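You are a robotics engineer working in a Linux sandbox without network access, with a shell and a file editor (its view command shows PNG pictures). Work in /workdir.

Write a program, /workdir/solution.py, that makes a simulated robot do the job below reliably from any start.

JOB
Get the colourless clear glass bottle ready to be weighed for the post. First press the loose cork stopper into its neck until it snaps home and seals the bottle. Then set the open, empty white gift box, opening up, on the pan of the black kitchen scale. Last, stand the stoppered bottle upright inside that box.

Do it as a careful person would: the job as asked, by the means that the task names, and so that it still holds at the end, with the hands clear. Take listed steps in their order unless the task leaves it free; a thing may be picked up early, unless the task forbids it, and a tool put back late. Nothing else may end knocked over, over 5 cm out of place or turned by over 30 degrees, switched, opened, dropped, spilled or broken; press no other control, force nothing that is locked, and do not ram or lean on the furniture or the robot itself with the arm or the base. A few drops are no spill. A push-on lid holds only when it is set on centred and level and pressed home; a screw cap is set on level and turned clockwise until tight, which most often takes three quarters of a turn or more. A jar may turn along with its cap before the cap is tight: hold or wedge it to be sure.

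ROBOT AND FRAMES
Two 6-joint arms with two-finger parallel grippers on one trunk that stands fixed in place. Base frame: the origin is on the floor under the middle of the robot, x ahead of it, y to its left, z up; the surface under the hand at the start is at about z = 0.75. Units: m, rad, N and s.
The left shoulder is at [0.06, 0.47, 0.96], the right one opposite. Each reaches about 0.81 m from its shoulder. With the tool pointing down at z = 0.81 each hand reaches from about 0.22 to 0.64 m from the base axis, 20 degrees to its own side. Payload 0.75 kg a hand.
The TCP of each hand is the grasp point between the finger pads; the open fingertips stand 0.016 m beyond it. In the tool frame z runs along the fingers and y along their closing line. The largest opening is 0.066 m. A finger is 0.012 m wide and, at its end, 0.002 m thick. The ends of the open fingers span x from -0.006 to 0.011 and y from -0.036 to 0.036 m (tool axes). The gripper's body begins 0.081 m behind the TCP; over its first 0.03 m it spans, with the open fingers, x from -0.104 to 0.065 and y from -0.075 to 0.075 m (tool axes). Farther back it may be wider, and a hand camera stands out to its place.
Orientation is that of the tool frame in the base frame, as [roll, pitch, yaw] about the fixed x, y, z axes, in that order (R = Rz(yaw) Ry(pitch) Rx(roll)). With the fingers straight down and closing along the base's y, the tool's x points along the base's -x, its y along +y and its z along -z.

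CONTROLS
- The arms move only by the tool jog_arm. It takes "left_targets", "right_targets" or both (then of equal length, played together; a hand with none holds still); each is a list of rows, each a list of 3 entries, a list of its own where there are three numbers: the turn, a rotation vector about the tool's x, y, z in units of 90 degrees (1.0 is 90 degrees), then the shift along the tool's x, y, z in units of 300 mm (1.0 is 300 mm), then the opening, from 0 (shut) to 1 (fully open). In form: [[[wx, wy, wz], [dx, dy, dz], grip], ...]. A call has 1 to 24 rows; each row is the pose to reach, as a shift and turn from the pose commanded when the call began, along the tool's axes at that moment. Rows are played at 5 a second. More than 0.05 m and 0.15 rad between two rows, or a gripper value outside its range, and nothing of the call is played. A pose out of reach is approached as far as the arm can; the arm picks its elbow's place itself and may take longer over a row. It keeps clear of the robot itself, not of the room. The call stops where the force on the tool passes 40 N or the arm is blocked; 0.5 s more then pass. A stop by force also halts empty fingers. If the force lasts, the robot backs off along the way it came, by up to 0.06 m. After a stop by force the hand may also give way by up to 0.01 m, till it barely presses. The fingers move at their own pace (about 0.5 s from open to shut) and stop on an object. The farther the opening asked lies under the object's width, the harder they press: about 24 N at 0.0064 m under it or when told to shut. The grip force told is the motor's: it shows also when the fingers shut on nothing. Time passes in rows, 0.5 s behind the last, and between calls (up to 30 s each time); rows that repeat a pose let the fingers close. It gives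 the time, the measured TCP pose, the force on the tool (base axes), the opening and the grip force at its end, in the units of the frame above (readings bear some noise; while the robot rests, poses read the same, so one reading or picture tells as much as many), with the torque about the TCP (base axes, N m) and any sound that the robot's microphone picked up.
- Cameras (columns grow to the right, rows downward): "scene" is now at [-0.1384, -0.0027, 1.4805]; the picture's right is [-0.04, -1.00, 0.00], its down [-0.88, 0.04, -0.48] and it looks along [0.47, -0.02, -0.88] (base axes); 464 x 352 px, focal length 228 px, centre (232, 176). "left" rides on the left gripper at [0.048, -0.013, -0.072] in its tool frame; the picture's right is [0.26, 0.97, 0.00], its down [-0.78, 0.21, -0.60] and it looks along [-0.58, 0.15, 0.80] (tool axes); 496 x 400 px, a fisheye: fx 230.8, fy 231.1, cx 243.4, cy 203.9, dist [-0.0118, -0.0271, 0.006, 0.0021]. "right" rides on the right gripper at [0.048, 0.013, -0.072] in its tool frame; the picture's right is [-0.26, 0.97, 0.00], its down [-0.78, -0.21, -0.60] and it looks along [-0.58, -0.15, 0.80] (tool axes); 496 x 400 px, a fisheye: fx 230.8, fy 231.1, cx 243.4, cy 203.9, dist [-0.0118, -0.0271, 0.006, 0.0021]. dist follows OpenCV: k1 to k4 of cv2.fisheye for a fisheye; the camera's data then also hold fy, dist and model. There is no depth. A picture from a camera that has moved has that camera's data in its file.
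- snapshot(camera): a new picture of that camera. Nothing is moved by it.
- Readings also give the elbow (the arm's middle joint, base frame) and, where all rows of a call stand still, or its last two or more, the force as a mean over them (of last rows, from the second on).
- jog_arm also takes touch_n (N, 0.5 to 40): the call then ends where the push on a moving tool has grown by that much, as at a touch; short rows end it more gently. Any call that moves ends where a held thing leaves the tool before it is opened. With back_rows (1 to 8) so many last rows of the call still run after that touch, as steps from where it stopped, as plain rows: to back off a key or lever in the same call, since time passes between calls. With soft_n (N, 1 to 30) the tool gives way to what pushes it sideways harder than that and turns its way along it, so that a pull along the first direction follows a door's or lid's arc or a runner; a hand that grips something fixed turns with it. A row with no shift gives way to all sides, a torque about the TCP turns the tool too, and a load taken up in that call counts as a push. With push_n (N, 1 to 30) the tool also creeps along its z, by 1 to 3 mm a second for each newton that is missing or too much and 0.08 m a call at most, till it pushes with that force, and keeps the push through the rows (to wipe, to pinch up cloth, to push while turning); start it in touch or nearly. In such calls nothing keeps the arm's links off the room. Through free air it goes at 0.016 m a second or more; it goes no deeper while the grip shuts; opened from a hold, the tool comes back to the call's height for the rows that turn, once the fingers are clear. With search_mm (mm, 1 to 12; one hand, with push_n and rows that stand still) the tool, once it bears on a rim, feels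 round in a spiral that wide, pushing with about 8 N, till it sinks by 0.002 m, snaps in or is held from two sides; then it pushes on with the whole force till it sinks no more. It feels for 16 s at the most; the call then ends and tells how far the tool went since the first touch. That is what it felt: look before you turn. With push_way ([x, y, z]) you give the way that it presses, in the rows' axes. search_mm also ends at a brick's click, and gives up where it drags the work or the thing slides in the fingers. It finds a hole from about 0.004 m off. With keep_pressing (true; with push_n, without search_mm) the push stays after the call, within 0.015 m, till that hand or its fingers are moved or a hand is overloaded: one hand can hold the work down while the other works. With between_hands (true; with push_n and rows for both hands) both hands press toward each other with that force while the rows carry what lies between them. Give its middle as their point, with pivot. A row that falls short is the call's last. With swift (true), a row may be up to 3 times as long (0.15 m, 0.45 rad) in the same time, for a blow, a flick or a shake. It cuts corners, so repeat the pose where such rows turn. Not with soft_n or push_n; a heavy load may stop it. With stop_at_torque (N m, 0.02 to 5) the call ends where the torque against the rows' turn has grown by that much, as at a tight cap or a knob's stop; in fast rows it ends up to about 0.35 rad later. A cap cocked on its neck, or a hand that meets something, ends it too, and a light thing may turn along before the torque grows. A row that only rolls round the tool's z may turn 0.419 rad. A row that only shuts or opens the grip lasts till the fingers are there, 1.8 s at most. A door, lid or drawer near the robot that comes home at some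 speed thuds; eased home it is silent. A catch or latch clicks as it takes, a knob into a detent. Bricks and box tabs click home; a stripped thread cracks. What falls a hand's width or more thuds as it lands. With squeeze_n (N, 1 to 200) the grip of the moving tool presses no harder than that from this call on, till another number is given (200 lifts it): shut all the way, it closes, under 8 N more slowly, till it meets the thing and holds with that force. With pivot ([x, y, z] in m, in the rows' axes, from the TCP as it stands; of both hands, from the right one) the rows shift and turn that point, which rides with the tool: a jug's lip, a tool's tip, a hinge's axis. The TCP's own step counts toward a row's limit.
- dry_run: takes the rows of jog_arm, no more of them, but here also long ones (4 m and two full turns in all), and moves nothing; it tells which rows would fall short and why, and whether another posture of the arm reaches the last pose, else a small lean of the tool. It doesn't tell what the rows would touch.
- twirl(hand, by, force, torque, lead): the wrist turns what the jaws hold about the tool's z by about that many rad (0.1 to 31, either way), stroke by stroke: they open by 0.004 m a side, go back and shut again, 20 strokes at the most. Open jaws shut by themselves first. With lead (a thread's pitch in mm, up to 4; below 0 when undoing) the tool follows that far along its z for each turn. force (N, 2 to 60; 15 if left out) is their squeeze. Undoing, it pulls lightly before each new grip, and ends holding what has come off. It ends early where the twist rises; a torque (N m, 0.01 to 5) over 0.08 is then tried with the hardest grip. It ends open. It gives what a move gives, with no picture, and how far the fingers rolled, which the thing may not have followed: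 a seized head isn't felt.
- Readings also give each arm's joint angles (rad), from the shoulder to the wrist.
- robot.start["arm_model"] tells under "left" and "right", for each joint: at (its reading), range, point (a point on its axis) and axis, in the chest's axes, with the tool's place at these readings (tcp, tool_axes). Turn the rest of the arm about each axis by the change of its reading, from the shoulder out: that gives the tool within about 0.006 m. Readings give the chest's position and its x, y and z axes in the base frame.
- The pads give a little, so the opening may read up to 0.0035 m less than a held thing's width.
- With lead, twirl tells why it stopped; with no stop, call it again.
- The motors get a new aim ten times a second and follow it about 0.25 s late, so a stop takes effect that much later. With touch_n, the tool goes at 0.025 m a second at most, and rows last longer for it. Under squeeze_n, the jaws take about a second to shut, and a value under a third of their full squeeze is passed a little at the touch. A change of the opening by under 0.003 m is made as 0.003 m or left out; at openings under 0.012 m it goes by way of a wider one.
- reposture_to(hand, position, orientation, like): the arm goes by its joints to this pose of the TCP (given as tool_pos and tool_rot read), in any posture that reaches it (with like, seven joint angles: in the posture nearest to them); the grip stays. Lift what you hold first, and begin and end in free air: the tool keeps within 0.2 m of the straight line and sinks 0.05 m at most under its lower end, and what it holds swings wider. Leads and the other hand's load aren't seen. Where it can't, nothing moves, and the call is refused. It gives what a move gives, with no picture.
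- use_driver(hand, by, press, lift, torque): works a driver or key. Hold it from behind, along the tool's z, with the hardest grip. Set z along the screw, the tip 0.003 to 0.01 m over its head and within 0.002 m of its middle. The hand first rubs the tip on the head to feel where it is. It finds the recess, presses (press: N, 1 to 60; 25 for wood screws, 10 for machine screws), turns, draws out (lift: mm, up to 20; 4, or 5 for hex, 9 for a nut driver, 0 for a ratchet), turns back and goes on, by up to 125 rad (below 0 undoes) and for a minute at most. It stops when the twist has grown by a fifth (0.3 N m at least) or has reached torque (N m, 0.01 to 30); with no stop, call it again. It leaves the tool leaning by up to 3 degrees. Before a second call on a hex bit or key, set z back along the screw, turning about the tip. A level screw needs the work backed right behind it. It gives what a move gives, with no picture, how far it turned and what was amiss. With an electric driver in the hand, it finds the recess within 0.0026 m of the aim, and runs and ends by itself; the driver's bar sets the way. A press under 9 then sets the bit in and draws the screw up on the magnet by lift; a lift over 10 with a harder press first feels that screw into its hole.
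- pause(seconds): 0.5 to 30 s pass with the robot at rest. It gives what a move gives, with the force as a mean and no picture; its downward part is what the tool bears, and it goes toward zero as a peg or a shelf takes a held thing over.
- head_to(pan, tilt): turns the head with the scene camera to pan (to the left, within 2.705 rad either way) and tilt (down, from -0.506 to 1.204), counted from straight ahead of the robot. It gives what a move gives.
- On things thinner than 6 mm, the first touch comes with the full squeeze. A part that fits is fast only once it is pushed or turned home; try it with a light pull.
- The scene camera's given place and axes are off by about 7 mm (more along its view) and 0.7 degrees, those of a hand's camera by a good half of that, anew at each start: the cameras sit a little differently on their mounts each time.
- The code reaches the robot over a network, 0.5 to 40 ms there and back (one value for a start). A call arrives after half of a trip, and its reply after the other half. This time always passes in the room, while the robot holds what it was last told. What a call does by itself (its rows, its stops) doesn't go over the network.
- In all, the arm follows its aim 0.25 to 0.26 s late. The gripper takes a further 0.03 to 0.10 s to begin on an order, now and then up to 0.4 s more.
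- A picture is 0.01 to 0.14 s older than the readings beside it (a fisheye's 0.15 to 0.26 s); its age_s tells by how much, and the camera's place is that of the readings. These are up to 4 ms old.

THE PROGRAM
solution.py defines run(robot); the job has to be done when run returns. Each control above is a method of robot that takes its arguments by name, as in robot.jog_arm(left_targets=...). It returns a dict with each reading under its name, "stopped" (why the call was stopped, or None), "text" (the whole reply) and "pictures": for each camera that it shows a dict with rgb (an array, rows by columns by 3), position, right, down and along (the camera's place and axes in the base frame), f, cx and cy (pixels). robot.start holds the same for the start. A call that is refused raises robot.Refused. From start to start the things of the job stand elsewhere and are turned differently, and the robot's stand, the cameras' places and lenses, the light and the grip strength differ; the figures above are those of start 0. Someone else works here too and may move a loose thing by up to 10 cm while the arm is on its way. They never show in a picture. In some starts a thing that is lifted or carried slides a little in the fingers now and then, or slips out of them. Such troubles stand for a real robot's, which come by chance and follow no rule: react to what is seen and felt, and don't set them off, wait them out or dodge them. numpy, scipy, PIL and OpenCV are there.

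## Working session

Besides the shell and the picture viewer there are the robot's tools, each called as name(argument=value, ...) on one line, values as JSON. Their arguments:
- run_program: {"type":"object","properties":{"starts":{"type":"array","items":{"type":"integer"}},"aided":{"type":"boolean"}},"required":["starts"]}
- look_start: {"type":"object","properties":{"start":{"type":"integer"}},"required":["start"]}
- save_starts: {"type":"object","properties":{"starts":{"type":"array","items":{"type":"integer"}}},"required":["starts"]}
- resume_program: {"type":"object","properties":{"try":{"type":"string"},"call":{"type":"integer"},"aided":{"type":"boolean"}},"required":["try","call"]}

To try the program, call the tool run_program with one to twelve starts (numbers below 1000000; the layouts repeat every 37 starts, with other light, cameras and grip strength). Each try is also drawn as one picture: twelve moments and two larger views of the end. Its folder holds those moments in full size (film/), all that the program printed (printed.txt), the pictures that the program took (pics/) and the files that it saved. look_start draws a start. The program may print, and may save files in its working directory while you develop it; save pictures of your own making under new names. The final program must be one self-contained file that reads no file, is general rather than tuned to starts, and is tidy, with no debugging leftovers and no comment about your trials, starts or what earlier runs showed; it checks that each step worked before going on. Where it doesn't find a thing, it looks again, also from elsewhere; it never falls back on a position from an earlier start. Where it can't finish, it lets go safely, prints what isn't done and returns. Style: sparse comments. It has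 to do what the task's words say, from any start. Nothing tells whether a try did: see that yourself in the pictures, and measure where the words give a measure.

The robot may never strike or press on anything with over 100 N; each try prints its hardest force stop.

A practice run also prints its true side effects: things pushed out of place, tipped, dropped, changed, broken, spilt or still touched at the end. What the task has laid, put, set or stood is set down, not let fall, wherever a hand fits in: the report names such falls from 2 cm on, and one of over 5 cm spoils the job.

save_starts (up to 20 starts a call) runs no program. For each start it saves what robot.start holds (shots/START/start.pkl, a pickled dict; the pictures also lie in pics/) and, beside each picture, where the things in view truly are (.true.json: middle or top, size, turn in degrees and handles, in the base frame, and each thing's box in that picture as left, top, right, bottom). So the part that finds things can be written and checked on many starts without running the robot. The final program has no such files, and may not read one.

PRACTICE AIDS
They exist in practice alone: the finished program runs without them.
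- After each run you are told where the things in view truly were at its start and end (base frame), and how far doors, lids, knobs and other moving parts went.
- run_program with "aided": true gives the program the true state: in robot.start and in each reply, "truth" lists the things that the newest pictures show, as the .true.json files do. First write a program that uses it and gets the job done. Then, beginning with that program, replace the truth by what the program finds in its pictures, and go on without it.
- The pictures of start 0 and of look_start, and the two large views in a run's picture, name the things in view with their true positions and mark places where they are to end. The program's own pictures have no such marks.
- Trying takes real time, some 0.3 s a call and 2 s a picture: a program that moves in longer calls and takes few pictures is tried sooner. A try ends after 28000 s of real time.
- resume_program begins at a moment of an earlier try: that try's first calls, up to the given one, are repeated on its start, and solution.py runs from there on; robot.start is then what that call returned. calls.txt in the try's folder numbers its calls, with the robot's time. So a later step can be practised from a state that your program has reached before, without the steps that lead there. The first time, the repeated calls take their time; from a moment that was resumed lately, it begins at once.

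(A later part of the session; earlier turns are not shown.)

```bash
cd /workdir && cat src/30_things.py
```

```text
# Outlines. Each gives, for an eye in the thing's frame, points on the edges that it sees and their directions.

def line(a, b, count):
    return np.stack([np.linspace(a, b, 2 * count + 1)[1::2], np.tile(unit(np.subtract(b, a)), (count, 1))])


def arc(eye, radius, height, side, count, span=1.5, rounding=0.0):
    """The near (1) or far (-1) side of a level circle; rounded, it bulges up (above 0) or down (below 0)."""
    radial = turn_z(np.arctan2(eye[1], eye[0]) + np.linspace(-span, span, count))[:, :, 0] * side
    points, along = (radius - abs(rounding)) * radial + (height - rounding) * Z, np.cross(Z, radial)
    out = unit(np.cross(along, points - eye))
    out *= np.sign((out * (radial + np.sign(rounding) * Z)).sum(1))[:, None]
    return np.stack([points + abs(rounding) * out, along])


def flanks(eye, radius, low, high, count):
    spread = np.arccos(min(1.0, radius / length(eye[:2])))
    ends = radius * turn_z(np.arctan2(eye[1], eye[0]) + np.array([-spread, spread]))[:, :, 0]
    return np.hstack([line(end + low * Z, end + high * Z, count) for end in ends])


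def block_outline(eye, size, low, high):
    parts = []
    for axis, side in itertools.product((0, 1), (-1, 1)):
        middle, half = side * np.eye(3)[axis] * size[axis] / 2, np.eye(3)[1 - axis] * size[1 - axis] * 0.42
        for height in (low, high) if side * eye[axis] > size[axis] / 2 else (high,):
            parts.append(line(middle - half + height * Z, middle + half + height * Z, 10))
    return np.hstack(parts)


def upright_edges(eye, width, rounding, low, high, count):
    corners = (width / 2 - rounding) * combinations((-1, 1), (-1, 1), (0,)).T
    across = unit(np.cross(Z, corners - eye))
    order = np.argsort(across @ eye)
    ends = [corners[i] + side * rounding * across[i] for i, side in ((order[0], -1), (order[-1], 1))]
    return np.hstack([line(end + low * Z, end + high * Z, count) for end in ends])


def scale_outline(eye):
    return block_outline(eye, SCALE_SIZE, 0.002, SCALE_HEIGHT)


def box_outline(eye):
    return np.hstack([block_outline(eye, [BOX_WIDTH] * 2, 0, BOX_HEIGHT), upright_edges(eye, BOX_WIDTH, 0, 0, BOX_HEIGHT, 5)])


def bottle_outline(eye):
    return np.hstack([upright_edges(eye, BOTTLE_WIDTH, 0.005, 0.005, 0.18, 24), flanks(eye, 0.0135, 0.225, 0.257, 6),
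                      arc(eye, 0.0151, BOTTLE_HEIGHT - 0.001, -1, 8), arc(eye, 0.016, BOTTLE_HEIGHT - 0.0164, 1, 6)])


def collar_outline(eye):
    return np.hstack([arc(eye, 0.015, BOTTLE_HEIGHT - 0.0125, 1, 16), arc(eye, 0.016, BOTTLE_HEIGHT - 0.0164, 1, 16)])


def neck_outline(eye):
    rings = [(0.0112, 0.0003, 1), (0.0156, 0.0012, 1), (0.0105, 0.0004, -1), (0.0151, 0.0009, -1), (0.011, 0.0095, -1)]
    return np.hstack([collar_outline(eye)] + [arc(eye, r, BOTTLE_HEIGHT - below, side, 16) for r, below, side in rings])


def head_outline(eye, under, lower_side=1):
    top = under + CORK_HEAD
    return np.hstack([arc(eye, HEAD_RADIUS, top, -np.sign(eye[2] - top), 24, rounding=0.002),
                      arc(eye, HEAD_RADIUS, under, lower_side, 24, rounding=-0.0014),
                      flanks(eye, HEAD_RADIUS, under + 0.002, top - 0.002, 5)])


def cork_outline(eye):
    under = CORK_HEIGHT - CORK_HEAD
    shank = np.hstack([arc(eye, SHANK_RADIUS, 0, np.sign(eye[2]), 20, rounding=-0.002),
                       flanks(eye, SHANK_RADIUS, 0.002, under, 10)])
    rays = eye - shank[0]
    at_head = shank[0] + rays * (under - shank[0, :, 2:]) / rays[:, 2:]
    seen = (length(at_head[:, :2]) > HEAD_RADIUS) | (eye[2] < under)
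    return np.hstack([head_outline(eye, under, np.sign(eye[2] - under)), shank[:, seen]])


def corked_outline(eye):
    return np.hstack([head_outline(eye, BOTTLE_HEIGHT), arc(eye, 0.016, BOTTLE_HEIGHT - 0.0164, 1, 10)])


def boxed_outline(eye):
    return np.hstack([upright_edges(eye, BOTTLE_WIDTH, 0.005, 0.07, 0.18, 20), flanks(eye, 0.0135, 0.225, 0.257, 6),
                      corked_outline(eye)[:, ::3]])


def fallen_outline(eye):
    return np.hstack([boxed_outline(eye), upright_edges(eye, BOTTLE_WIDTH, 0.005, 0.005, 0.07, 10)])


def fit(outline, pose, views, shift=0.003, rise=0.002, yaw=0.0, lean=0.0, masked=True):
    """Move an outline, which may be off by about so much, onto the pictures' edges: its pose and its score."""
    spread = np.r_[np.ones(2) * lean, yaw, shift, shift, rise]

    def moved(amounts):
        return pose @ make_pose(turn(amounts[..., :3] * spread[:3]), amounts[..., 3:] * spread[3:])

    rng, offsets, gone = np.random.default_rng(0), np.arange(-120, 121) / 4, np.zeros(6)
    for reach, blur in ((1.0, 1.5), (0.4, 0.6), (0.15, 0.1)):
        tables, levers = [], []
        for view in views:
            points, along = outline((np.linalg.inv(pose) @ view.pose)[:3, 3])
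            pixels = view.project(transform(moved(1e-3 * np.eye(7, 6, -1)), points))
            normals = unit(view.project(transform(pose, points + 1e-4 * along)) - pixels[0])[:, ::-1] * [1, -1]
            seen = view.sees(transform(pose, points)) | (not masked)
            tables.append(view.edges(pixels[0][:, None] + offsets[:, None] * normals[:, None], normals[:, None])[seen])
            levers.append((4e3 * (pixels[1:] - pixels[0]) * normals).sum(2).T[seen])
        tables, levers = np.concatenate(tables), np.concatenate(levers)
        if len(tables) < 15:
            return pose, np.nan
        tables = cv2.GaussianBlur(tables, (41, 1), 4 * blur)
        mean, covariance = np.zeros(6), np.eye(6) * reach ** 2
        for count in (2000, 600, 400, 400, 400):
            trials = rng.multivariate_normal(mean, covariance, count)
            columns = np.clip(trials @ levers.T + 120.5, 0, 240).astype(int)
            scores = tables[np.arange(len(tables)), columns].mean(1) - 0.005 * ((gone + trials) ** 2).sum(1)
            best = trials[np.argsort(-scores)[:24]]
            mean, covariance = best[:8].mean(0), 1.5 * np.cov(best.T)
        pose, gone = moved(mean), gone + mean
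    return pose, scores.max()


# Finding things: likely places in a plan view that all pictures vote on, each tried with the thing's outline.

def median_map(views, images, height):
    """The median of the views' images on a level plane; its usual value fills in where none looks."""
    points = np.dstack([GRID, np.full(GRID.shape[:2], height)])
    seen = np.array([view.sees(points) for view in views])
    layers = [np.atleast_3d(sample(image, view.project(points))) for view, image in zip(views, images)]
    layers, count = np.sort(np.where(seen[..., None], layers, 255), axis=0), seen.sum(0)
    median = np.take_along_axis(layers, np.array([(count - 1) // 2, count // 2])[..., None], 0).mean(0)
    median[count == 0] = np.median(median[count > 0], axis=0)
    return median


def plan_view(views, height):
    """Brightness, and green and blue over red, against the table's."""
    colour = median_map(views, [view.rgb for view in views], height) + 1
    tones = np.dstack([colour[..., 0], colour[..., 1:] / colour[..., :1]])
    table = np.median(tones, axis=(0, 1))
    return tones[..., 0] / table[0], tones[..., 1] - table[1], tones[..., 2] - table[2]


def patches(mask, size, height, count):
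    """Poses of the rectangles, or with one size the discs, that the mask fills best without running over."""
    reach = int(length(size) / 2 / CELL) + 10
    cells = np.moveaxis(np.mgrid[-reach:reach + 1, -reach:reach + 1], 0, -1) * CELL
    yaws, scores = np.radians(range(0, 180, 6) if len(size) == 2 else [0]), []
    for yaw in yaws:
        extent = np.abs(cells @ turn_z(yaw)[:2, :2]) if len(size) == 2 else length(cells)[..., None]
        beyond = (extent - np.divide(size, 2)).max(2)
        inside, around = beyond < -0.002, (beyond > 0.004) & (beyond < 0.014)
        scores.append(cv2.filter2D(np.float32(mask), -1, inside / inside.sum() - around / around.sum()))
    best, yaws, found = np.max(scores, axis=0), yaws[np.argmax(scores, axis=0)], []
    for _ in range(count):
        cell = np.unravel_index(best.argmax(), best.shape)
        found.append(make_pose(turn_z(yaws[cell]), [*GRID[cell], height]))
        best[length(GRID - GRID[cell]) < 0.6 * size[-1]] = -1
    return found


def ramp(values, low, high):
    return np.clip((values - low) / (high - low), 0, 1)


def best_fit(outline, poses, views, least=FOUND, **spread):
    best = None
    for pose in poses:
        pose, score = fit(outline, pose, views, **spread)
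        if score > 0.2:
            pose, score = fit(outline, pose, views, **spread)
        if score > least:
            best, least = pose, score
    return best


def find_scale(views):
    """The scale's x points from its display to its pan."""
    light, _, blue = plan_view(views, TABLE + SCALE_HEIGHT)
    places = patches(ramp(light, 0.8, 0.5) * ramp(blue, 0.15, 0.3), SCALE_SIZE, TABLE, 3)
    places += patches(ramp(blue, 0.15, 0.3), SCALE_SIZE, TABLE, 3)
    scale = best_fit(scale_outline, places, views, shift=0.005, yaw=0.05)
    if scale is None:
        raise Trouble("the scale was not found")
    local = (GRID - scale[:2, 3]) @ scale[:2, :2]
    ends = [np.percentile(light[(np.abs(local - [x, 0]) < [0.012, 0.03]).all(2)], 40) for x in (-0.085, 0.085)]
    return upright(scale, yaw_of(scale) + np.pi * np.argmax(ends))


def find_box(views):
    places = []
    for floor in (TABLE, TABLE + SCALE_HEIGHT):
        light, _, blue = plan_view(views, floor + BOX_HEIGHT)
        places += patches(ramp(light, 0.45, 0.7) * ramp(blue, 0.15, 0.35), [BOX_WIDTH] * 2, floor, 3)
    box = best_fit(box_outline, places, views, shift=0.004, rise=0.004, yaw=0.06, lean=0.05)
    if box is None:
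        raise Trouble("the box was not found")
    return box


def find_bottle(views, box, stood):
    """Its thick foot looks dark from all sides, unless the box hides it."""
    light, _, blue = plan_view(views, TABLE + 0.008)
    on_table = patches(ramp(light, 0.9, 0.55) * ramp(blue, 0.5, 0.3), [BOTTLE_WIDTH] * 2, TABLE, 8)
    for outline, places in ((bottle_outline, on_table), (boxed_outline, [shifted(box, BOX_WALL * Z)])):
        places = [upright(place, yaw_of(place) + more) for place in places for more in (0, np.pi / 4)]
        bottle = best_fit(outline, places, views, shift=0.006, rise=0.001, yaw=0.25)
        if bottle is not None:
            return bottle
    if stood is None:
        raise Trouble("the bottle was not found")
    return find_fallen_bottle(views, stood)


def find_fallen_bottle(views, stood):
    """It shows as a strip full of edges near where it stood, flat or propped on something; its x points down."""
    edges = median_map(views, [cv2.GaussianBlur(length(np.dstack(view.gradients)), None, 1.5) for view in views], TABLE + 0.035)
    mask = ramp(edges[..., 0] / np.percentile(edges, 30), 1.2, 1.7)
    middles = [place for place in patches(mask, [0.21, 0.066], TABLE + BOTTLE_WIDTH / 2, 30) if gap(place, stood)[0] < 0.25]
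    places = [middle @ make_pose(turn_z(yaw), ORIGIN) @ make_pose(turn_y(lean), [foot, 0, 0])
              for middle in middles[:4] for yaw in (0, np.pi) for lean in np.radians([90, 82, 74])
              for foot in np.arange(-0.16, -0.06, 0.015)]
    places = [place for place in places if gap(place, stood)[0] < 0.15 and backed(place, -BOTTLE_HEIGHT)[0, 3] > STAND_FRONT]
    bottle = best_fit(fallen_outline, places, views, 0.54, shift=0.005, rise=0.006, yaw=0.1, lean=0.04)
    if bottle is None:
        raise Trouble("the bottle was not found")
    x, y, z = bottle[:3, 2]
    return make_pose(turn_z(np.arctan2(y, x)) @ turn_y(np.arccos(z)), bottle[:3, 3])


def find_cork(views):
    """It may stand, or lie on its side after a fall; None if it is not on the table."""
    def places(height):
        _, green, blue = plan_view(views, TABLE + height)
        return patches(ramp(green, 0.01, 0.05) * ramp(blue - green, 0.1, 0.02), [2 * HEAD_RADIUS], TABLE, 8)

    standing, on_side = places(CORK_HEIGHT), make_pose(turn_y(1.26), [-0.017, 0, 0.0085])
    lying = [upright(place, yaw) @ on_side for place in places(0.02)[:4] for yaw in np.radians(range(0, 360, 45))]
    for poses, least, lean in ((standing, 0.5, 0), (lying, 0.47, (0.25, 0.03)), (standing[:2], 0.38, 0)):
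        cork = best_fit(cork_outline, poses, views, least, lean=lean)
        if cork is not None:
            return cork
    return None


def find_clutter(views, box):
    """A function that tells how far points of the table are from anything but the box."""
    light, _, blue = plan_view(views, TABLE + 0.025)
    taken = ((blue > 0.15) | (light < 0.5)) & (np.abs((GRID - box[:2, 3]) @ box[:2, :2]).max(2) > BOX_WIDTH / 2 + 0.015)
    taken = cv2.morphologyEx(np.uint8(taken), cv2.MORPH_OPEN, np.ones((5, 5), np.uint8))
    distances = CELL * cv2.distanceTransform(1 - taken, cv2.DIST_L2, 5)
    return lambda points: sample(distances, (points - GRID[0, 0])[:, ::-1] / CELL)


def shows_cork(view, bottle):
    """The cork's top is of one even colour, unlike the open neck."""
    across = np.linspace(-0.008, 0.008, 7)
    red = sample(view.rgb, view.project(transform(bottle, combinations(across, across, [BOTTLE_HEIGHT + CORK_HEAD]).T)))[:, 0]
    return red.std() < 0.14 * red.mean()
```

```bash
cd /workdir && cat src/40_motion.py src/50_plans.py
```

```text
# Clearance. An arm is a set of balls; an obstacle is a post (x, y, radius, top).

def arm_balls(hand, pose, q, opening=FULL_OPENING):
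    balls = [[0.048, -0.013 * SIDE[hand], -0.078, 0.02], [-0.075, 0, -0.105, 0.036], [-0.045, 0, -0.135, 0.03],
             [0, 0, -0.105, 0.04], [0, 0, -0.15, 0.04], [0, 0, -0.2, 0.06]]
    for side in (-1, 1):
        balls.append([0, 0.048 * side, -0.105, 0.04])
        balls += [[0.002, side * (opening / 2 + out), z, radius] for out, z, radius in
                  ((0, 0.008, 0.008), (0.003, -0.015, 0.012), (0.01, -0.04, 0.018), (0.018, -0.065, 0.024))]
    balls = np.array(balls)
    forearm = np.linspace(backed(pose, HAND_LENGTH)[..., :3, 3], elbow_of(hand, q), 7, axis=-2)
    return np.concatenate([transform(pose, balls[:, :3]), forearm], -2), np.r_[balls[:, 3], np.full(7, 0.052)]


def outside(aside, above):
    return np.where((aside > 0) & (above > 0), np.hypot(aside, above), np.maximum(aside, above))


def clearance(hand, pose, posts, opening=FULL_OPENING, other_arm=None, slack=0.0):
    """Least distance of the arm from the obstacles; -1 where it cannot take the pose."""
    q = inverse(hand, pose)
    centres, radii = arm_balls(hand, pose, q, opening)
    room = outside(centres[..., 0] - STAND_FRONT, centres[..., 2] - STAND_TOP)
    for x, y, radius, top in posts:
        room = np.minimum(room, outside(length(centres[..., :2] - [x, y]) - radius, centres[..., 2] - top))
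    for centre, radius in zip(*other_arm or ()):
        room = np.minimum(room, length(centres - centre) - radius - 0.01)
    possible = ((q > JOINT_MIN - 2 * slack) & (q < JOINT_MAX + slack)).all(-1)
    return np.where(possible & (centres[..., 2] - radii > TABLE).all(-1), (room - radii).min(-1), -1.0)


class Rig:
    """The robot, moved and read in the calibrated frame."""

    def __init__(self, robot):
        self.robot, self.reading = robot, robot.head_to(pan=0.0, tilt=0.95)
        self.calibration = Calibration()
        self.commanded = {hand: self.read_pose(hand) for hand in HANDS}
        self.opening = dict.fromkeys(HANDS, FULL_OPENING)
        self.sag = dict.fromkeys(HANDS, 0.0)
        self.free = {}
        self.heard = ""
        self.resting = False

    def call(self, control, **arguments):
        try:
            reply = getattr(self.robot, control)(**arguments)
        except self.robot.Refused as refusal:
            raise Trouble(f"{control} was refused ({refusal})") from refusal
        self.heard += "".join(line for line in reply["text"].splitlines() if "heard" in line)
        return reply

    def act(self, control, **arguments):
        """A call with readings; a hand that is stopped in it is commanded to where it stands."""
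        self.reading, self.resting = self.call(control, **arguments), control == "pause"
        for hand in HANDS:
            if f"{hand} hand" in (self.reading["stopped"] or ""):
                self.commanded[hand] = self.read_pose(hand)

    def read_pose(self, hand):
        rotation = Rotation.from_euler("xyz", self.reading[f"{hand}_tool_rot"]).as_matrix()
        return make_pose(rotation, self.reading[f"{hand}_tool_pos"])

    def joints(self, hand):
        return np.delete(self.reading[f"{hand}_joint angles"], 2) * np.where([1, 0, 0, 1, 0, 1], -SIDE[hand], 1)

    def tool(self, hand):
        return self.calibration.correction(hand, self.joints(hand)) @ self.read_pose(hand)

    def width(self, hand):
        return self.reading[f"{hand}_gripper_width"]

    def balls(self, hand):
        return arm_balls(hand, self.tool(hand), self.joints(hand), self.width(hand))

    def look(self, camera):
        if not self.resting:
            self.act("pause", seconds=0.5)
        picture = self.call("snapshot", camera=camera)["pictures"][camera]
        view = View(camera, picture, self.read_pose(camera) if camera in HANDS else None)
        view.pose = self.calibration.camera_pose(view)
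        for hand in HANDS:
            if hand == camera and self.opening[hand] == FULL_OPENING:
                view.free *= self.free.get(hand, 1)
            else:
                view.hide(*(part[hand == camera:] for part in self.balls(hand)))
        return view

    def play(self, hand, poses, hold=0, **options):
        """Command these poses, given as the motors read them, one a row."""
        poses = poses + poses[-1:] * hold
        for first in range(0, len(poses), 24):
            part = poses[first:first + 24]
            steps = np.linalg.inv(self.commanded[hand]) @ np.array(part)
            rows = [[(turn_vector(step[:3, :3]) / (np.pi / 2)).tolist(), (step[:3, 3] / 0.3).tolist(),
                     self.opening[hand] / FULL_OPENING] for step in steps]
            self.act("jog_arm", **{f"{hand}_targets": rows}, **options)
            self.commanded[hand] = part[-1]
            if self.reading["stopped"] or "out of reach" in self.reading["text"]:
                self.commanded[hand] = self.read_pose(hand)
                raise Trouble((self.reading["stopped"] or f"a pose was out of the {hand} arm's reach").split(";")[0])

    def grip(self, hand, opening, squeeze=200):
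        self.opening[hand] = opening
        self.play(hand, [self.commanded[hand]], hold=2, squeeze_n=squeeze)

    def relax(self, hand):
        self.play(hand, straight(self.commanded[hand], self.read_pose(hand), 0.01))

    def drive(self, hand, stops):
        """Command these joint angles in turn."""
        stops = [inverse(hand, self.commanded[hand]), *stops]
        self.play(hand, [pose for a, b in zip(stops, stops[1:]) for pose in by_joints(hand, a, b)])

    def steer(self, hand, path):
        """Take the arm through these joint angles; the shoulder's command runs ahead by its friction and sag."""
        now, stops = inverse(hand, self.read_pose(hand)), []
        lead = inverse(hand, self.commanded[hand]) - now
        for before, q in zip([now, *path], path):
            lever = extension(hand, forward(hand, q))
            lead = lead * np.exp(-np.abs(q - before) / 0.1)
            down, up = np.array([0.006, 0.011 - 0.07 * lever]) - self.sag[hand] * lever
            lead[1] = max(lead[1], down) if q[1] > before[1] else min(lead[1], up)
            stops.append(q + lead)
        self.drive(hand, stops)

    def glide(self, hand, pose):
        path = straight(self.read_pose(hand), self.calibration.as_read(hand, pose), 0.012)
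        self.steer(hand, inverse(hand, np.array(path)))

    def bears_down(self, hand):
        return (self.read_pose(hand) - self.commanded[hand])[2, 3] > 0.018

    def reach(self, hand, pose, within=0.003):
        for _ in range(5):
            self.glide(hand, pose)
            if gap(self.tool(hand), pose)[0] < within or self.bears_down(hand):
                break
        if gap(self.tool(hand), pose)[0] > 0.015:
            raise Trouble(f"the {hand} hand did not get to its place")

    def bend(self, hand, *changes):
        """Change the command of the three big joints."""
        self.drive(hand, inverse(hand, self.commanded[hand]) + np.pad(changes, ((0, 0), (0, 3))))

    def levers(self, hand, point):
        """How a point of the tool moves with each of the three big joints."""
        places = transform(forward(hand, self.joints(hand) + 1e-4 * np.eye(4, 6, -1)), point)[:, 0]
        return (places[1:] - places[0]).T / 1e-4

    def lower(self, hand, drop):
        """Move by the shoulder alone, so that friction keeps the other joints where they are."""
        self.steer(hand, [nodded(hand, self.read_pose(hand), drop)])

    def lift(self, hand, rise):
        goal = self.tool(hand)[2, 3] + rise
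        for _ in range(8):
            if self.tool(hand)[2, 3] < goal:
                self.lower(hand, min(self.tool(hand)[2, 3] - goal, -0.005))

    def sink(self, hand, depth):
        """Go down until the hand meets something, by this much at most; tells how far it went."""
        start, gone = self.tool(hand)[2, 3], [0.0] * 3
        while gone[-1] < depth and not self.bears_down(hand) and len(gone) < 20 + depth / 0.001:
            self.lower(hand, np.clip(depth - gone[-1], 0.002, 0.003))
            gone.append(start - self.tool(hand)[2, 3])
            if gone[-1] > 0.002 and gone[-1] - gone[-3] < 0.001:
                break
        return gone[-1]

    def land(self, hand, pose, rise, beyond):
        """Sink onto a pose from above, and at most this far beyond; gives the height over it at the end."""
        self.reach(hand, forward(hand, nodded(hand, pose, -rise)), within=0.004)
        height = (self.tool(hand) - pose)[2, 3]
        return height - self.sink(hand, height + beyond)

    def miss(self, hand, point, goal):
        """How far beside the goal `lower` would take a point of the tool, and its height over the goal."""
        offset, way = transform(self.tool(hand), point)[0] - goal, self.levers(hand, point)[:, 1]
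        return length(offset - way * offset[2] / way[2]), offset[2]

    def settle(self, hand, point, goal, within=0.001):
        """Bring a point of the tool to the goal by small hops, which free the joints from their friction."""
        for count in range(14):
            error = goal - transform(self.tool(hand), point)[0]
            if count and self.miss(hand, point, goal)[0] < within * (1 + count / 14) and abs(error[2]) < 0.0015:
                break
            if self.bears_down(hand):
                raise Trouble(f"something is under the {hand} hand")
            change = np.linalg.solve(self.levers(hand, point), error * (0.6 if length(error) < 0.003 else 0.9))
            self.bend(hand, change + HOP, change + HOP, change, change)

    def rise(self, hand, posts):
        """Go straight up over everything on the table, tilting the tool outward where the joints need it."""
        pose = self.read_pose(hand)
        across = turn_z(outward(hand, pose))[:, 1]
        leans, path = turn(np.outer(np.arange(0, -0.3, -0.02), across)), []
        needed = np.clip(clearance(hand, pose, posts, self.width(hand), slack=0.2) - 0.002, -0.05, 0.02)
        for _ in np.arange(pose[2, 3], TABLE + BOTTLE_HEIGHT + 0.08, 0.02):
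            options = make_pose(leans @ pose[:3, :3], pose[:3, 3] + 0.02 * Z)
            options = options[clearance(hand, options, posts, self.width(hand), slack=0.02) > needed]
            if len(options):
                pose = options[0]
                path.append(inverse(hand, pose))
        self.steer(hand, path)

    def travel(self, hand, pose, posts):
        """Go by the joints, round the obstacles."""
        other_arm = self.balls(OTHER[hand])
        ends = start, goal = np.array([self.joints(hand), inverse(hand, self.calibration.as_read(hand, pose))])

        def room(q):
            tool = self.calibration.correction(hand, q) @ forward(hand, q)
            return np.minimum(clearance(hand, tool, posts, self.width(hand), other_arm, slack=0.15),
                              tool[..., 2, 3] - TABLE - 0.06)

        def clear(a, b):
            path = np.linspace(a, b, 3 + int(np.abs((b - a) * [3, 3, 3, 1, 1, 1]).max() / 0.1))[1:]
            away = gap(forward(hand, path)[:, None], forward(hand, ends))[0]
            return (room(path) > np.minimum(0.04, (at_ends - 0.004 + 0.15 * away).min(1))).all()

        at_ends = np.maximum(room(ends), [-0.05, 0.005])
        rng = np.random.default_rng(0)
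        vias = start + rng.random((4000, 1)) * (goal - start) + rng.normal(0, 0.7, (4000, 6)) * rng.random((4000, 1))
        vias = vias[(room(vias) > 0.02) & (vias[:, 2] > JOINT_MIN[2])]
        for via in vias[np.argsort(length((vias[:, None] - ends) * [2, 2, 2, 1, 1, 0.5]).sum(1))]:
            if clear(start, via) and clear(via, goal):
                path = by_joints(hand, start, via, 0.85) + by_joints(hand, via, goal, 0.85)
                return self.steer(hand, inverse(hand, np.array(path)))
        raise Trouble(f"there is no clear way for the {hand} arm")

    def park(self, hand, posts):
        if max(gap(self.tool(hand), survey_pose(hand, SURVEY[-1]))) > 0.05:
            self.travel(hand, survey_pose(hand, SURVEY[-1]), posts)

    def survey(self, swing):
        """Pictures of the table from all round, with the hands swung aside by so many degrees."""
        views = []
        for hand in HANDS:
            for stop in SURVEY:
                self.travel(hand, survey_pose(hand, stop, swing), ANYTHING)
                views.append(self.look(hand))
        return views + [self.look("scene")]

    def calibrate(self, views):
        free, tips = {}, {}
        for hand in HANDS:
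            free[hand], tips[hand] = find_fingers([view for view in views if view.camera == hand])
        for view in views:
            view.free *= free.get(view.camera, 1)
        calibration, agreement = calibrate(views, tips)
        if agreement < 0.5:
            raise Trouble("the cameras' pictures do not agree")
        self.calibration, self.free = calibration, free
        for view in views:
            view.pose = calibration.camera_pose(view)


def survey_pose(hand, stop, swing=0):
    x, y, z, heading, tilt, roll = stop
    side = SIDE[hand]
    return hand_pose(np.array([x, side * y, z]), *np.radians([side * (heading + swing), tilt, side * roll]))


# Choice of hand and grasp. A thing's pose has its origin under its middle; a grasp is the tool's pose in that frame.
# Where there is no plan, the answer is None.

def bottle_posts(bottle):
    x, y, z = bottle[:3, 3]
    return [(x, y, 0.04, z + SHOULDER_HEIGHT), (x, y, 0.018, z + BOTTLE_HEIGHT + 0.02)]


def box_posts(box):
    return [(box[0, 3], box[1, 3], 0.07, box[2, 3] + BOX_HEIGHT)]


def upright(pose, yaw, height=None):
    return make_pose(turn_z(yaw), pose[..., :3, 3] if height is None else np.where(Z, height, pose[..., :3, 3]))


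def lies(pose):
    return pose[2, 2] < 0.7


def strain(hand, pose, posts, opening=FULL_OPENING, margin=0.012, bend=1.0):
    """The cost of a pose for being near obstacles, or so stretched that the elbow's friction reads as a force."""
    room, q = clearance(hand, pose, posts, opening), inverse(hand, pose)
    return (np.where(room > margin, 0.04 / np.clip(room, margin, 0.04), np.inf)
            + 20 * np.maximum(0, bend - q[..., 2]) ** 2 + 2 * np.maximum(0, 0.5 - q[..., 4]))


def path_is_clear(hand, poses, posts, opening, margin=0.012):
    path = np.array([pose for a, b in zip(poses, poses[1:]) for pose in straight(a, b, 0.03)])
    return clearance(hand, path, posts, opening).min() > margin and np.abs(np.diff(inverse(hand, path), axis=0)).max() < 0.6


def cheapest(options):
    return (option[1:] for option in sorted(options, key=lambda option: option[0]) if option[0] < np.inf)


def over_neck(hand, bottle, height, tilt, aside=0.0, depth=0.0):
    return hand_pose(bottle[:3, 3] + (BOTTLE_HEIGHT + height) * Z, outward(hand, bottle) + aside, tilt, depth=depth)


def plan_cork(cork, bottle, box):
    """The hand, and a grasp across the cork's head."""
    posts = bottle_posts(bottle) + box_posts(box)
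    heading, tilt = np.radians(combinations(range(0, 360, 180 if lies(cork) else 10), range(14, 75, 3)))
    grasps = hand_pose((CORK_HEIGHT - CORK_HEAD / 2) * Z, heading, tilt, depth=-0.006)
    options = []
    for hand in HANDS:
        cost = (2 * np.abs(tilt - 0.35) + 0.2 * np.abs(inverse(hand, cork @ grasps)[:, 5])
                + sum(strain(hand, backed(cork @ grasps, back), posts, margin=0.002) for back in (0, 0.04, 0.08)) / 2
                + strain(hand, over_neck(hand, bottle, 0.04, tilt), []))
        options += zip(cost, [hand] * len(cost), grasps)
    return next(cheapest(options), None)


def plan_press(bottle):
    """The hand that can press on the cork most nearly upright, and its tilt."""
    options = [(2 * tilt + strain(hand, over_neck(hand, bottle, 0.05, tilt), [], margin=0.001), hand, tilt)
               for hand in HANDS for tilt in np.radians(range(0, 60, 5))]
    return next(cheapest(options), None)


def box_waypoint(box, goal, bottle):
    """Where the box passes on its way to the goal, round the bottle."""
    ends = np.array([box[:2, 3], goal[:2, 3]])
    vias = ends[0] + combinations(*[np.linspace(-0.2, 0.2, 21)] * 2).T
    room = length(np.linspace(vias[:, None], ends, 20) - bottle[:2, 3]).min((0, 2))
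    needed = min(0.135, length(ends - bottle[:2, 3]).min() - 0.002)
    cost = length(vias[:, None] - ends) @ [1.1, 1] + 100 * np.maximum(0, needed - room)
    return vias[np.argmin(cost + (vias[:, 0] < STAND_FRONT + 0.085))]


def plan_box(box, goal, bottle, clutter):
    """The hand, a pinch on one wall of the box, and the box's way to above the goal."""
    posts, height, via = bottle_posts(bottle), TABLE + BOX_LIFT, box_waypoint(box, goal, bottle)
    quarter, wall, along, tilt, skew = combinations(range(4), (-1, 1), (0, -0.015), np.radians(range(0, 61, 10)),
                                                    np.radians(range(-120, 121, 15)))
    points = np.stack([along, wall * (BOX_WIDTH - BOX_WALL) / 2, 0 * wall + BOX_HEIGHT - 0.006], -1)
    grasps = make_pose(turn_z(quarter * np.pi / 2), 0 * Z) @ hand_pose(points, 0.0, tilt)
    spins = wrapped(yaw_of(goal) - yaw_of(box), np.pi / 2) + skew
    crowding = 40 * np.maximum(0, 0.05 - clutter((box @ grasps)[:, :2, 3])) + np.where(along * tilt < -0.014, np.inf, 0)
    options = []
    for hand in HANDS:
        cost = (1.4 * np.abs(tilt - 0.2) - 20 * along + 0.25 * np.abs(spins) + 2 * np.abs(wrapped(skew, np.pi / 2))
                + crowding + strain(hand, box @ grasps, posts, PINCH_OPENING)
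                + strain(hand, upright(goal, yaw_of(box) + spins) @ grasps, posts, PINCH_OPENING))
        options += zip(cost, [hand] * len(cost), grasps, spins)
    for hand, grasp, spin in cheapest(options):
        end = upright(goal, yaw_of(box) + spin, height)
        way = [upright(box, yaw_of(box), height), make_pose(turn_z(yaw_of(box)), [*via, height]), end]
        poses = np.array([shifted(box, 0.08 * Z), box, *way, shifted(end, -BOX_LIFT * Z), shifted(end, 0.05 * Z)])
        if path_is_clear(hand, poses @ grasp, posts, PINCH_OPENING):
            return hand, grasp, way
    return None


def free_spots(clutter, pan, radius):
    """Poses on the table where a thing of this radius has room."""
    spots = GRID[::15, ::15].reshape(-1, 2)
    on_scale = np.abs((spots - pan[:2, 3]) @ pan[:2, :2] + [PAN_OFFSET, 0])
    room = np.min([clutter(spots), outside(*(on_scale - SCALE_SIZE / 2).T), spots[:, 0] - STAND_FRONT - 0.015], axis=0)
    return make_pose(np.eye(3), np.insert(spots[room > radius], 2, TABLE, axis=1))


def plan_relay(box, pan, bottle, clutter):
    """A move of the box to a free spot from where a hand can take it on to the pan."""
    hand = "left" if pan[1, 3] > box[1, 3] else "right"
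    options = [(extension(hand, spot) + 0.5 * gap(spot, box)[0], upright(spot, outward(hand, spot)))
               for spot in free_spots(clutter, pan, 0.072) if gap(spot, box)[0] < 0.25 and gap(spot, bottle)[0] > 0.125]
    for spot, in cheapest(options):
        plan = plan_box(box, spot, bottle, clutter)
        if plan and plan_box(upright(spot, yaw_of(plan[2][-1])), pan, bottle, clutter):
            return plan
    return None


def bottle_way(bottle, spin, end):
    """The bottle's poses from its place to the end; if it lies, it is first stood up over its foot, with this spin."""
    way, edge = [bottle], np.array([BOTTLE_WIDTH / 2, 0, 0])
    for share in np.arange(1, 7) / 6 if lies(bottle) else ():
        rotation = turn_z(spin * share ** 2) @ bottle[:3, :3] @ turn_y(-share * np.arccos(bottle[2, 2]))
        way.append(make_pose(rotation, transform(bottle, edge)[0] - rotation @ edge + 0.01 * share * Z))
    return way + [upright(place, yaw_of(place), TABLE + BOTTLE_LIFT) for place in (way[-1], end)] + [end]


def plan_bottle(bottle, goal, box):
    """The hand, a grasp of the bottle's neck, and the bottle's way to the goal, ending as square to it as may be."""
    tilt, aside, end_aside = np.radians(combinations(range(20, 90, 10), range(-60, 61, 15), range(-40, 41, 5)))
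    options = []
    for hand in HANDS:
        facing = wrapped(outward(hand, bottle) + aside - yaw_of(bottle))
        spins = facing * lies(bottle)
        grasps = hand_pose(NECK_GRIP_HEIGHT * Z, facing - spins, tilt, depth=0.004)
        ends = upright(goal, outward(hand, goal) + end_aside - facing + spins)
        cost = (np.abs(tilt - 0.87) + 0.4 * (np.abs(aside) + np.abs(end_aside)) + 0.5 * np.abs(spins)
                + 2 * np.abs(wrapped(yaw_of(ends) - yaw_of(goal), np.pi / 2))
                + 2 * np.mean([strain(hand, place @ grasps, [], bend=1.3) for place in bottle_way(bottle, spins, ends)], 0))
        options += zip(cost, [hand] * len(cost), grasps, spins, ends)
    for hand, grasp, spin, end in cheapest(options):
        way = bottle_way(bottle, spin, end)
        poses = np.array(way) @ grasp
        if path_is_clear(hand, [backed(poses[0], 0.08), *poses, backed(poses[-1], 0.08)], box_posts(box), FULL_OPENING):
            return hand, grasp, way[1:]
    return None
```

```bash
cd /workdir && cat src/60_job.py; cat dev/build.sh; cat dev/t1.py; cat dev/sv.py; cat dev/hook_topple.py
```

```text
class Job:
    """What is known of the things, and the steps that move them."""

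    def __init__(self, robot):
        self.rig = Rig(robot)
        self.scale = self.box = self.bottle = self.cork = self.clutter = None
        self.corked = self.sealed = self.finished = False
        self.hand, self.load, self.trail = HANDS[0], None, []
        self.cork_in_hand = None
        self.doubt, self.false_alarms = None, []

    def pan(self):
        return shifted(self.scale, PAN_OFFSET * self.scale[:3, 0] + SCALE_HEIGHT * Z)

    def mouth(self):
        return self.bottle[:3, 3] + BOTTLE_HEIGHT * Z

    def posts(self):
        return [] if self.box is None else bottle_posts(self.bottle) + box_posts(self.box)

    def box_on_pan(self):
        return self.box is not None and gap(self.box, self.pan())[0] < 0.016 and self.box[2, 2] > 0.99

    def bottle_in_box(self):
        return self.box is not None and gap(self.bottle, self.box)[0] < 0.025

    def next_step(self):
        if self.load == "cork":
            return self.insert_cork
        if lies(self.bottle):
            return self.raise_bottle
        if not self.sealed:
            return self.press_cork if self.cork is None else self.pick_cork
        if self.bottle_in_box():
            return self.inspect
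        return self.box_bottle if self.box_on_pan() else self.move_box

    def undone(self):
        steps = {"the cork is not pressed home": self.sealed, "the box is not on the pan": self.box_on_pan(),
                 "the bottle was not seen standing in the box": self.finished}
        return [step for step, done in steps.items() if not done]

    def look_around(self, swing):
        views = self.rig.survey(swing)
        if not self.rig.free:
            self.rig.calibrate(views)
        box = find_box(views)
        found = {"scale": find_scale(views), "box": box, "bottle": find_bottle(views, box, self.bottle),
                 "cork": None if self.load or self.corked else find_cork(views)}
        for name, pose in found.items():
            if self.doubt and self.doubt[0] == name and pose is not None and gap(getattr(self, name), pose)[0] < 0.005:
                self.false_alarms.append(self.doubt)
            setattr(self, name, pose)
        self.clutter, self.doubt = find_clutter(views, box), None

    def expect(self, name, outline, views, least=FOUND, **spread):
        """Make sure that a thing is still in its place; a check that proved too strict is eased."""
        pose, score = fit(outline, getattr(self, name), views, **spread)
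        if score < least * 0.7 ** self.false_alarms.count((name, outline)):
            self.doubt = name, outline
            raise Trouble(f"the {name} is not where it was")
        return pose

    def follow(self, name, outline, views, least, **spread):
        """Look at a thing with the working hand, and refine its pose by all views of this approach."""
        views.append(self.rig.look(self.hand))
        pose = self.expect(name, outline, views[-1:], least, **spread)
        if gap(pose, getattr(self, name))[0] > 0.006:
            del views[:-1]
        setattr(self, name, fit(outline, pose, views, **spread)[0])

    def onlookers(self):
        return [self.rig.look(camera) for camera in ("scene", OTHER[self.hand])]

    def mind_bottle(self):
        self.expect("bottle", bottle_outline, self.onlookers())

    def take(self, name, width, squeeze=200):
        self.rig.grip(self.hand, 0.0, squeeze)
        if not max(0.001, width - 0.005) < self.rig.width(self.hand) < width + 0.004:
            raise Trouble(f"the fingers missed the {name}")
        self.load, self.trail = name, [self.rig.tool(self.hand)]
        self.rig.sag[self.hand] = BOTTLE_SAG if name == "bottle" else 0.0

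    def carry(self, pose):
        self.rig.reach(self.hand, pose, within=0.01)
        self.trail.append(pose)
        if self.rig.width(self.hand) < 0.001:
            raise Trouble(f"the {self.load} slipped out")

    def release(self, opening):
        self.load, self.rig.sag[self.hand] = None, 0.0
        self.rig.relax(self.hand)
        self.rig.grip(self.hand, opening)

    def put_back(self):
        """Set the load, if it is still in the fingers, down where it was taken."""
        rig, hand = self.rig, self.hand
        if self.load and rig.width(hand) > 0.001:
            rig.lift(hand, 0.005)
            if self.load == "cork":
                rig.rise(hand, self.posts())
                rig.travel(hand, self.trail[-1], self.posts())
            for pose in self.trail[:0:-1]:
                rig.reach(hand, pose, within=0.01)
                self.trail.pop()
            rig.land(hand, self.trail[0], 0.02, 0.01)
        elif self.load == "bottle":
            self.bottle = upright(rig.tool(hand), 0.0, TABLE)
        self.load = None

    def withdraw(self):
        """Get both hands clear; only the cork stays in the fingers."""
        rig, hand = self.rig, self.hand
        if self.load != "cork" or rig.width(hand) < 0.001:
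            self.put_back()
            if rig.opening[hand] == 0:
                self.release(min(FULL_OPENING, rig.width(hand) + PINCH_OPENING))
        rig.rise(hand, self.posts())
        if not self.load:
            rig.grip(hand, FULL_OPENING)
        for hand in (hand, OTHER[hand]):
            try:
                rig.park(hand, ANYTHING)
            except Trouble:
                rig.park(hand, self.posts())

    def planned(self, name, planner):
        """The plan for the bottle's present place. Where there is none, the bottle is set aside to make room."""
        plan = planner(self.bottle)
        if plan:
            return plan
        spots = free_spots(self.clutter, self.pan(), 0.05)
        room = np.min([gap(spots, thing)[0] for thing in (self.box, self.cork) if thing is not None], axis=0)
        cost = np.where(room > 0.14, gap(spots, self.bottle)[0] - 2 * np.minimum(room, 0.2), np.inf)
        for spot, in itertools.islice(cheapest(zip(cost, spots)), 0, 60, 4):
            if plan_bottle(self.bottle, spot, self.box) and planner(spot):
                self.move_bottle(plan_bottle(self.bottle, spot, self.box))
                break
        raise Trouble(f"neither hand could get at the {name}")

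    def pick_cork(self):
        self.hand, grasp = self.planned("cork", lambda bottle: plan_cork(self.cork, bottle, self.box))
        rig, hand, views = self.rig, self.hand, []
        rig.travel(hand, backed(self.cork @ grasp, 0.08), self.posts())
        for distance in (0.04, 0.003):
            self.follow("cork", cork_outline, views, 0.55)
            self.mind_bottle()
            rig.glide(hand, backed(self.cork @ grasp, distance))
        self.follow("cork", cork_outline, views, 0.55)
        rig.settle(hand, ORIGIN, (self.cork @ grasp)[:3, 3])
        self.follow("cork", cork_outline, views, 0.55)
        self.take("cork", 2 * HEAD_RADIUS)
        self.cork, self.cork_in_hand = None, np.linalg.inv(grasp)
        rig.lift(hand, 0.005)
        self.carry(backed(rig.tool(hand), 0.08))
        self.mind_bottle()

    def sight_cork(self, view):
        """Measure how the cork sits in the fingers, where it may have slid down; tells whether it is seen."""
        tool = self.rig.tool(self.hand)
        places = shifted(tool @ self.cork_in_hand, np.outer([0, -0.005, -0.01], Z))
        cork = best_fit(cork_outline, places, [view], lean=0.1, masked=False)
        if cork is not None:
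            self.cork_in_hand = np.linalg.inv(tool) @ cork
        return cork is not None

    def hover(self, height, aside=0.0, tilt=None):
        """The tool's pose that holds the cork this high over the neck, upright unless a tilt is given."""
        x, y, z = self.cork_in_hand[:3, 2]
        rotation = over_neck(self.hand, self.bottle, 0.0, tilt or np.arctan2(-x, -z), aside)[:3, :3]
        if tilt is None:
            rotation = turn(np.cross(rotation @ [x, y, z], Z)) @ rotation
        return make_pose(rotation, self.mouth() + height * Z - rotation @ self.cork_in_hand[:3, 3])

    def sight_neck(self):
        """The last view tells in which direction the neck lies, all of them together how far."""
        rig, hand, views = self.rig, self.hand, []
        aslant = [self.hover(0.045, aside, 0.95) for aside in (-0.55, 0.55)]
        for pose in [pose for pose in aslant if clearance(hand, pose, []) > 0] + [self.hover(0.045)]:
            rig.travel(hand, pose, self.posts())
            self.follow("bottle", neck_outline, views, FOUND)
        self.sight_cork(views[-1])
        rig.glide(hand, self.hover(0.024))
        self.follow("bottle", neck_outline, views, FOUND)
        if not self.sight_cork(views[-1]):
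            self.put_back()
            raise Trouble("the cork is not seen in the fingers")
        offset = (fit(neck_outline, self.bottle, views[-1:], shift=0.001, rise=0.001)[0] - self.bottle)[:3, 3]
        ray = unit(self.mouth() - views[-1].pose[:3, 3])
        self.bottle = shifted(self.bottle, offset - ray * (offset @ ray))

    def try_neck(self, farther):
        """Lower the cork; where it lands on the rim, lift it off again. Once in, it would lift the bottle along."""
        rig, hand, tip = self.rig, self.hand, self.cork_in_hand[:3, 3]
        rig.glide(hand, self.hover(0.01))
        aim = self.mouth() + turn_z(outward(hand, self.bottle)) @ ([farther, 0, 0] - CREEP)
        way = rig.levers(hand, tip)[:, 1]
        rig.settle(hand, tip, aim + 0.005 * way / way[2], 0.0006)
        with contextlib.suppress(Trouble):
            rig.sink(hand, rig.miss(hand, tip, aim)[1] + 0.007)
        view = rig.look(hand)
        if fit(collar_outline, self.bottle, [view], masked=False)[1] < 0.55:
            self.mind_bottle()
        self.sight_cork(view)
        if rig.miss(hand, self.cork_in_hand[:3, 3], aim)[1] < -0.003:
            return True
        rig.lift(hand, 0.005)
        return False

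    def insert_cork(self):
        rig, hand = self.rig, self.hand
        for _ in range(4):
            self.sight_neck()
            if any(self.try_neck(farther) for farther in (0.0, 0.0, 0.0012, -0.0012)):
                self.corked = True
                self.release(0.038)
                rig.lift(hand, 0.012)
                rig.grip(hand, FULL_OPENING)
                rig.glide(hand, shifted(rig.tool(hand), 0.03 * Z))
                return
            rig.glide(hand, self.hover(0.045))
        self.put_back()
        raise Trouble("the cork does not go into the neck")

    def press_cork(self):
        self.hand, tilt = self.planned("cork", plan_press)
        rig, hand, views = self.rig, self.hand, []
        rig.park(OTHER[hand], self.posts())
        rig.travel(hand, over_neck(hand, self.bottle, 0.07, max(tilt, 0.35)), self.posts())
        self.follow("bottle", corked_outline, views, 0.55)
        rig.glide(hand, over_neck(hand, self.bottle, 0.05, tilt))
        self.follow("bottle", corked_outline, views, 0.55)
        self.corked = shows_cork(views[-1], self.bottle)
        if not self.corked:
            raise Trouble("the cork was not found")
        rig.grip(hand, 0.012)
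        tip, top = np.array([0.0025, 0, FINGERTIPS[0, 2]]), self.mouth() + CORK_HEAD * Z
        rig.glide(hand, over_neck(hand, self.bottle, CORK_HEAD + 0.009, tilt, depth=-tip[2]))
        for stride in (0.005, 0.009, 0.013):
            rig.settle(hand, tip, top + 0.006 * Z)
            rig.heard = ""
            with contextlib.suppress(Trouble):
                for drop in [0.003] * 5 + [stride] * int(0.04 / stride):
                    aside = 0.7 * (top - transform(rig.tool(hand), tip)[0])[:2]
                    rig.bend(hand, np.linalg.solve(rig.levers(hand, tip), [*aside, -drop]))
                    if "snap" in rig.heard or length(aside) > 0.006 or rig.miss(hand, tip, top)[1] < -0.009:
                        break
            rig.relax(hand)
            rig.lift(hand, 0.008)
            if "snap" in rig.heard:
                self.sealed = True
                self.withdraw()
                return
        raise Trouble("the cork did not snap home")

    def move_box(self):
        pan = self.pan()
        self.hand, grasp, way = self.planned("box", lambda bottle: plan_box(self.box, pan, bottle, self.clutter)
                                             or plan_relay(self.box, pan, bottle, self.clutter))
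        rig, hand, views = self.rig, self.hand, []
        rig.grip(hand, PINCH_OPENING)
        rig.travel(hand, shifted(self.box @ grasp, 0.08 * Z), self.posts())
        self.follow("box", box_outline, views, 0.8, yaw=0.04)
        self.mind_bottle()
        rig.reach(hand, shifted(self.box @ grasp, 0.033 * Z))
        self.follow("box", box_outline, views, 0.8, yaw=0.04)
        rig.reach(hand, self.box @ grasp)
        self.expect("box", box_outline, [rig.look(hand), *self.onlookers()], 0.6, yaw=0.04)
        self.take("box", BOX_WALL, squeeze=12)
        self.mind_bottle()
        grasp = np.linalg.inv(self.box) @ rig.tool(hand)
        rig.lift(hand, 0.005)
        for pose in way:
            self.carry(pose @ grasp)
        self.expect("scale", scale_outline, [rig.look(hand), *self.onlookers()], yaw=0.02)
        self.box = upright(way[-1], yaw_of(way[-1]), pan[2, 3] if gap(way[-1], pan)[0] < 0.05 else TABLE)
        rig.land(hand, self.box @ grasp, 0.015, 0.01)
        self.release(PINCH_OPENING)
        rig.glide(hand, shifted(rig.tool(hand), 0.07 * Z))
        self.follow("box", box_outline, [], 0.8, shift=0.005, yaw=0.05)
        self.mind_bottle()
        rig.park(hand, self.posts())
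        rig.grip(hand, FULL_OPENING)

    def move_bottle(self, plan):
        self.hand, grasp, (*way, end) = plan
        rig, hand, views = self.rig, self.hand, []
        outline = corked_outline if self.corked else bottle_outline
        rig.travel(hand, shifted(backed(self.bottle @ grasp, 0.07), 0.02 * Z), self.posts())
        for distance, within in ((0.04, 0.006), (0.0, 0.002)):
            self.follow("bottle", outline, views, FOUND)
            self.mind_bottle()
            rig.reach(hand, backed(self.bottle @ grasp, distance), within)
        self.mind_bottle()
        self.take("bottle", 2 * HEAD_RADIUS)
        grasp = np.linalg.inv(self.bottle) @ rig.tool(hand)
        rig.lift(hand, 0.005)
        for pose in way:
            self.carry(pose @ grasp)
        self.expect("box", box_outline, self.onlookers(), 0.6, yaw=0.04)
        if rig.land(hand, shifted(end @ grasp, 0.05 * Z), 0.025, 0.01) > -0.007:
            raise Trouble("the bottle met something on its way down")
        rig.land(hand, end @ grasp, 0.018, 0.012)
        self.bottle = end
        self.release(FULL_OPENING)
        rig.glide(hand, backed(rig.tool(hand), 0.08))
        self.follow("bottle", outline, [], FOUND, shift=0.005)
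        rig.park(hand, self.posts())

    def raise_bottle(self):
        spots = free_spots(self.clutter, self.pan(), 0.05)
        cost = np.where(gap(spots, self.box)[0] > 0.14, gap(spots, self.bottle)[0] + gap(spots, self.pan())[0], np.inf)
        plans = (plan_bottle(self.bottle, spot, self.box) for spot, in itertools.islice(cheapest(zip(cost, spots)), 20))
        plan = next(filter(None, plans), None)
        if plan is None:
            raise Trouble("neither hand can stand the bottle up")
        self.move_bottle(plan)

    def box_bottle(self):
        floor = shifted(self.box, BOX_WALL * Z)
        self.move_bottle(self.planned("bottle", lambda bottle: plan_bottle(bottle, floor, self.box)))

    def inspect(self):
        views = [self.rig.look(self.hand), *self.onlookers()]
        self.scale = self.expect("scale", scale_outline, views, yaw=0.02)
        self.box = self.expect("box", box_outline, views, yaw=0.04)
        self.bottle = self.expect("bottle", boxed_outline, views, yaw=0.25)
        self.finished = self.bottle_in_box()

    def work(self):
        for swing in (0, 0, 15, 25) * 3:
            try:
                self.withdraw()
                self.look_around(swing)
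                for _ in range(9):
                    self.next_step()()
                    if self.finished:
                        return
            except Trouble as trouble:
                print(f"Looking again: {trouble}.")

    def give_up(self):
        """Set the load down, in its old place or else right below, and get clear."""
        with contextlib.suppress(Trouble):
            self.put_back()
        with contextlib.suppress(Trouble):
            if self.load:
                self.load = None
                self.rig.sink(self.hand, 0.4)
        with contextlib.suppress(Trouble):
            self.withdraw()


def run(robot):
    job = Job(robot)
    job.work()
    if job.undone():
        job.give_up()
        print("Not done: " + "; ".join(job.undone()) + ".")
    else:
        print("Done: the corked bottle stands in the box on the scale.")
cd /workdir; if [ "$1" = final ]; then cat src/*.py > solution.py; else cat src/*.py $1 dev/wrap.py > solution.py; fi; python3 -m pyflakes solution.py 2>/dev/null; python3 -c "import solution" && wc -l solution.py
from sv import *
exec(open('src/60_job.py').read())
class J(Job):
    def __init__(s): pass
    def move_bottle(s,plan): print('   plan',plan[0],round(np.degrees(np.arccos(-plan[1][2,2]))),plan[2][-1][:2,3]*1e3)
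for s in (7,13,16):
    S=list(surveys(f'016_start{s}',3)); W=S[1]; c=np.array(W[-1].T[NAMES['cork']]['centre']); m=np.array(W[-1].T[NAMES['bottle']]['centre']); z=unit(c-m)
    B=make_pose(turn_z(np.arctan2(z[1],z[0]))@turn_y(np.pi/2),m-.1384*z)
    for W in S[1:]:
        t=time.time()
        try: F=find_fallen_bottle(W,tpose(S[0][-1].T,'bottle')); print(s,(backed(F,-.25)-backed(B,-.25))[:3,3]@B[:3,:3]*1e3,'%.2f t%.0f'%(fit(fallen_outline,F,W)[1],time.time()-t),'mind %.2f'%fit(bottle_outline,F,W[-2:])[1])
        except Trouble as e: print(e)
    j=J(); j.bottle=F; j.box=find_box(W); j.scale=find_scale(W); j.clutter=find_clutter(W,j.box)
    try: j.raise_bottle()
    except Trouble as e: print(e)
v=[v for v in load('016_start16') if v.n==262][0]; eye=(np.linalg.inv(F)@v.pose)[:3,3]; print(eye*1e3,[round(float(fit(f,F,[v])[1]),2) for f in (corked_outline,boxed_outline,fallen_outline,bottle_outline)])
ims=[crop(v,backed(F,-.27)[:3,3],h,400,[(transform(F,f(eye)[0]),(0,255,0))]) for h,f in ((70,corked_outline),(170,fallen_outline))]
sheet(ims,2)
# cache of all surveys' plan views
exec(open('dev/data.py').read())
def surveys(r,most=3):
    V=load(r); S=[i for i,v in enumerate(V) if v.camera=='scene' and i>=14 and [w.camera[0] for w in V[i-14:i]]==list('l'*7+'r'*7)]
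    for i in S[:most]: yield [hide(v) for v in V[i-14:i+1]]
if __name__=='__main__':
    out=pickle.load(open('dev/pv.pkl','rb')) if os.path.exists('dev/pv.pkl') else {}
    for r in RUNS:
        if r in out or r[:3]=='010': continue
        out[r]=[]
        for W in surveys(r):
            t=W[-1].T.get(NAMES['cork'])
            if t and t['centre'][2]<.77: out[r].append((t,{h:np.float16(plan_view(W,TABLE+h)) for h in (.02,.0288)}))
    pickle.dump(out,open('dev/pv.pkl','wb')); print(sum(map(len,out.values())))


_carry, _dropped = Job.carry, []
def carry(self, pose):
    rig, hand = self.rig, self.hand
    if self.load == "bottle" and not _dropped:
        _dropped.append(1)
        grasp = np.linalg.inv(shifted(self.bottle, 0.005 * Z)) @ rig.tool(hand)
        rng = np.random.default_rng(int(grasp[2, 3] * 1e7))
        for _ in range(200):
            way = turn_z(rng.uniform(0, 6.3))
            end = self.bottle[:3, 3] + 0.33 * way[:, 0]
            goal = make_pose(turn(0.42 * way[:, 1]) @ self.bottle[:3, :3], self.bottle[:3, 3] + 0.018 * Z) @ grasp
            if 0.17 < end[0] < 0.54 and clearance(hand, goal, []) > 0.01 and length(np.linspace(self.bottle[:2, 3], end[:2], 9) - self.box[:2, 3]).min() > 0.12:
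                break
        rig.reach(hand, goal, 0.006)
        rig.grip(hand, 0.066)
        rig.glide(hand, shifted(backed(goal, 0.05), 0.05 * Z))
        rig.grip(hand, 0.0)
        raise Trouble("hook toppled it")
    return _carry(self, pose)
Job.carry = carry
_look = Job.look_around
def look(self, swing):
    _dropped.extend(_dropped[:1])
    assert len(_dropped) < 5
    _look(self, swing)
Job.look_around = look
```

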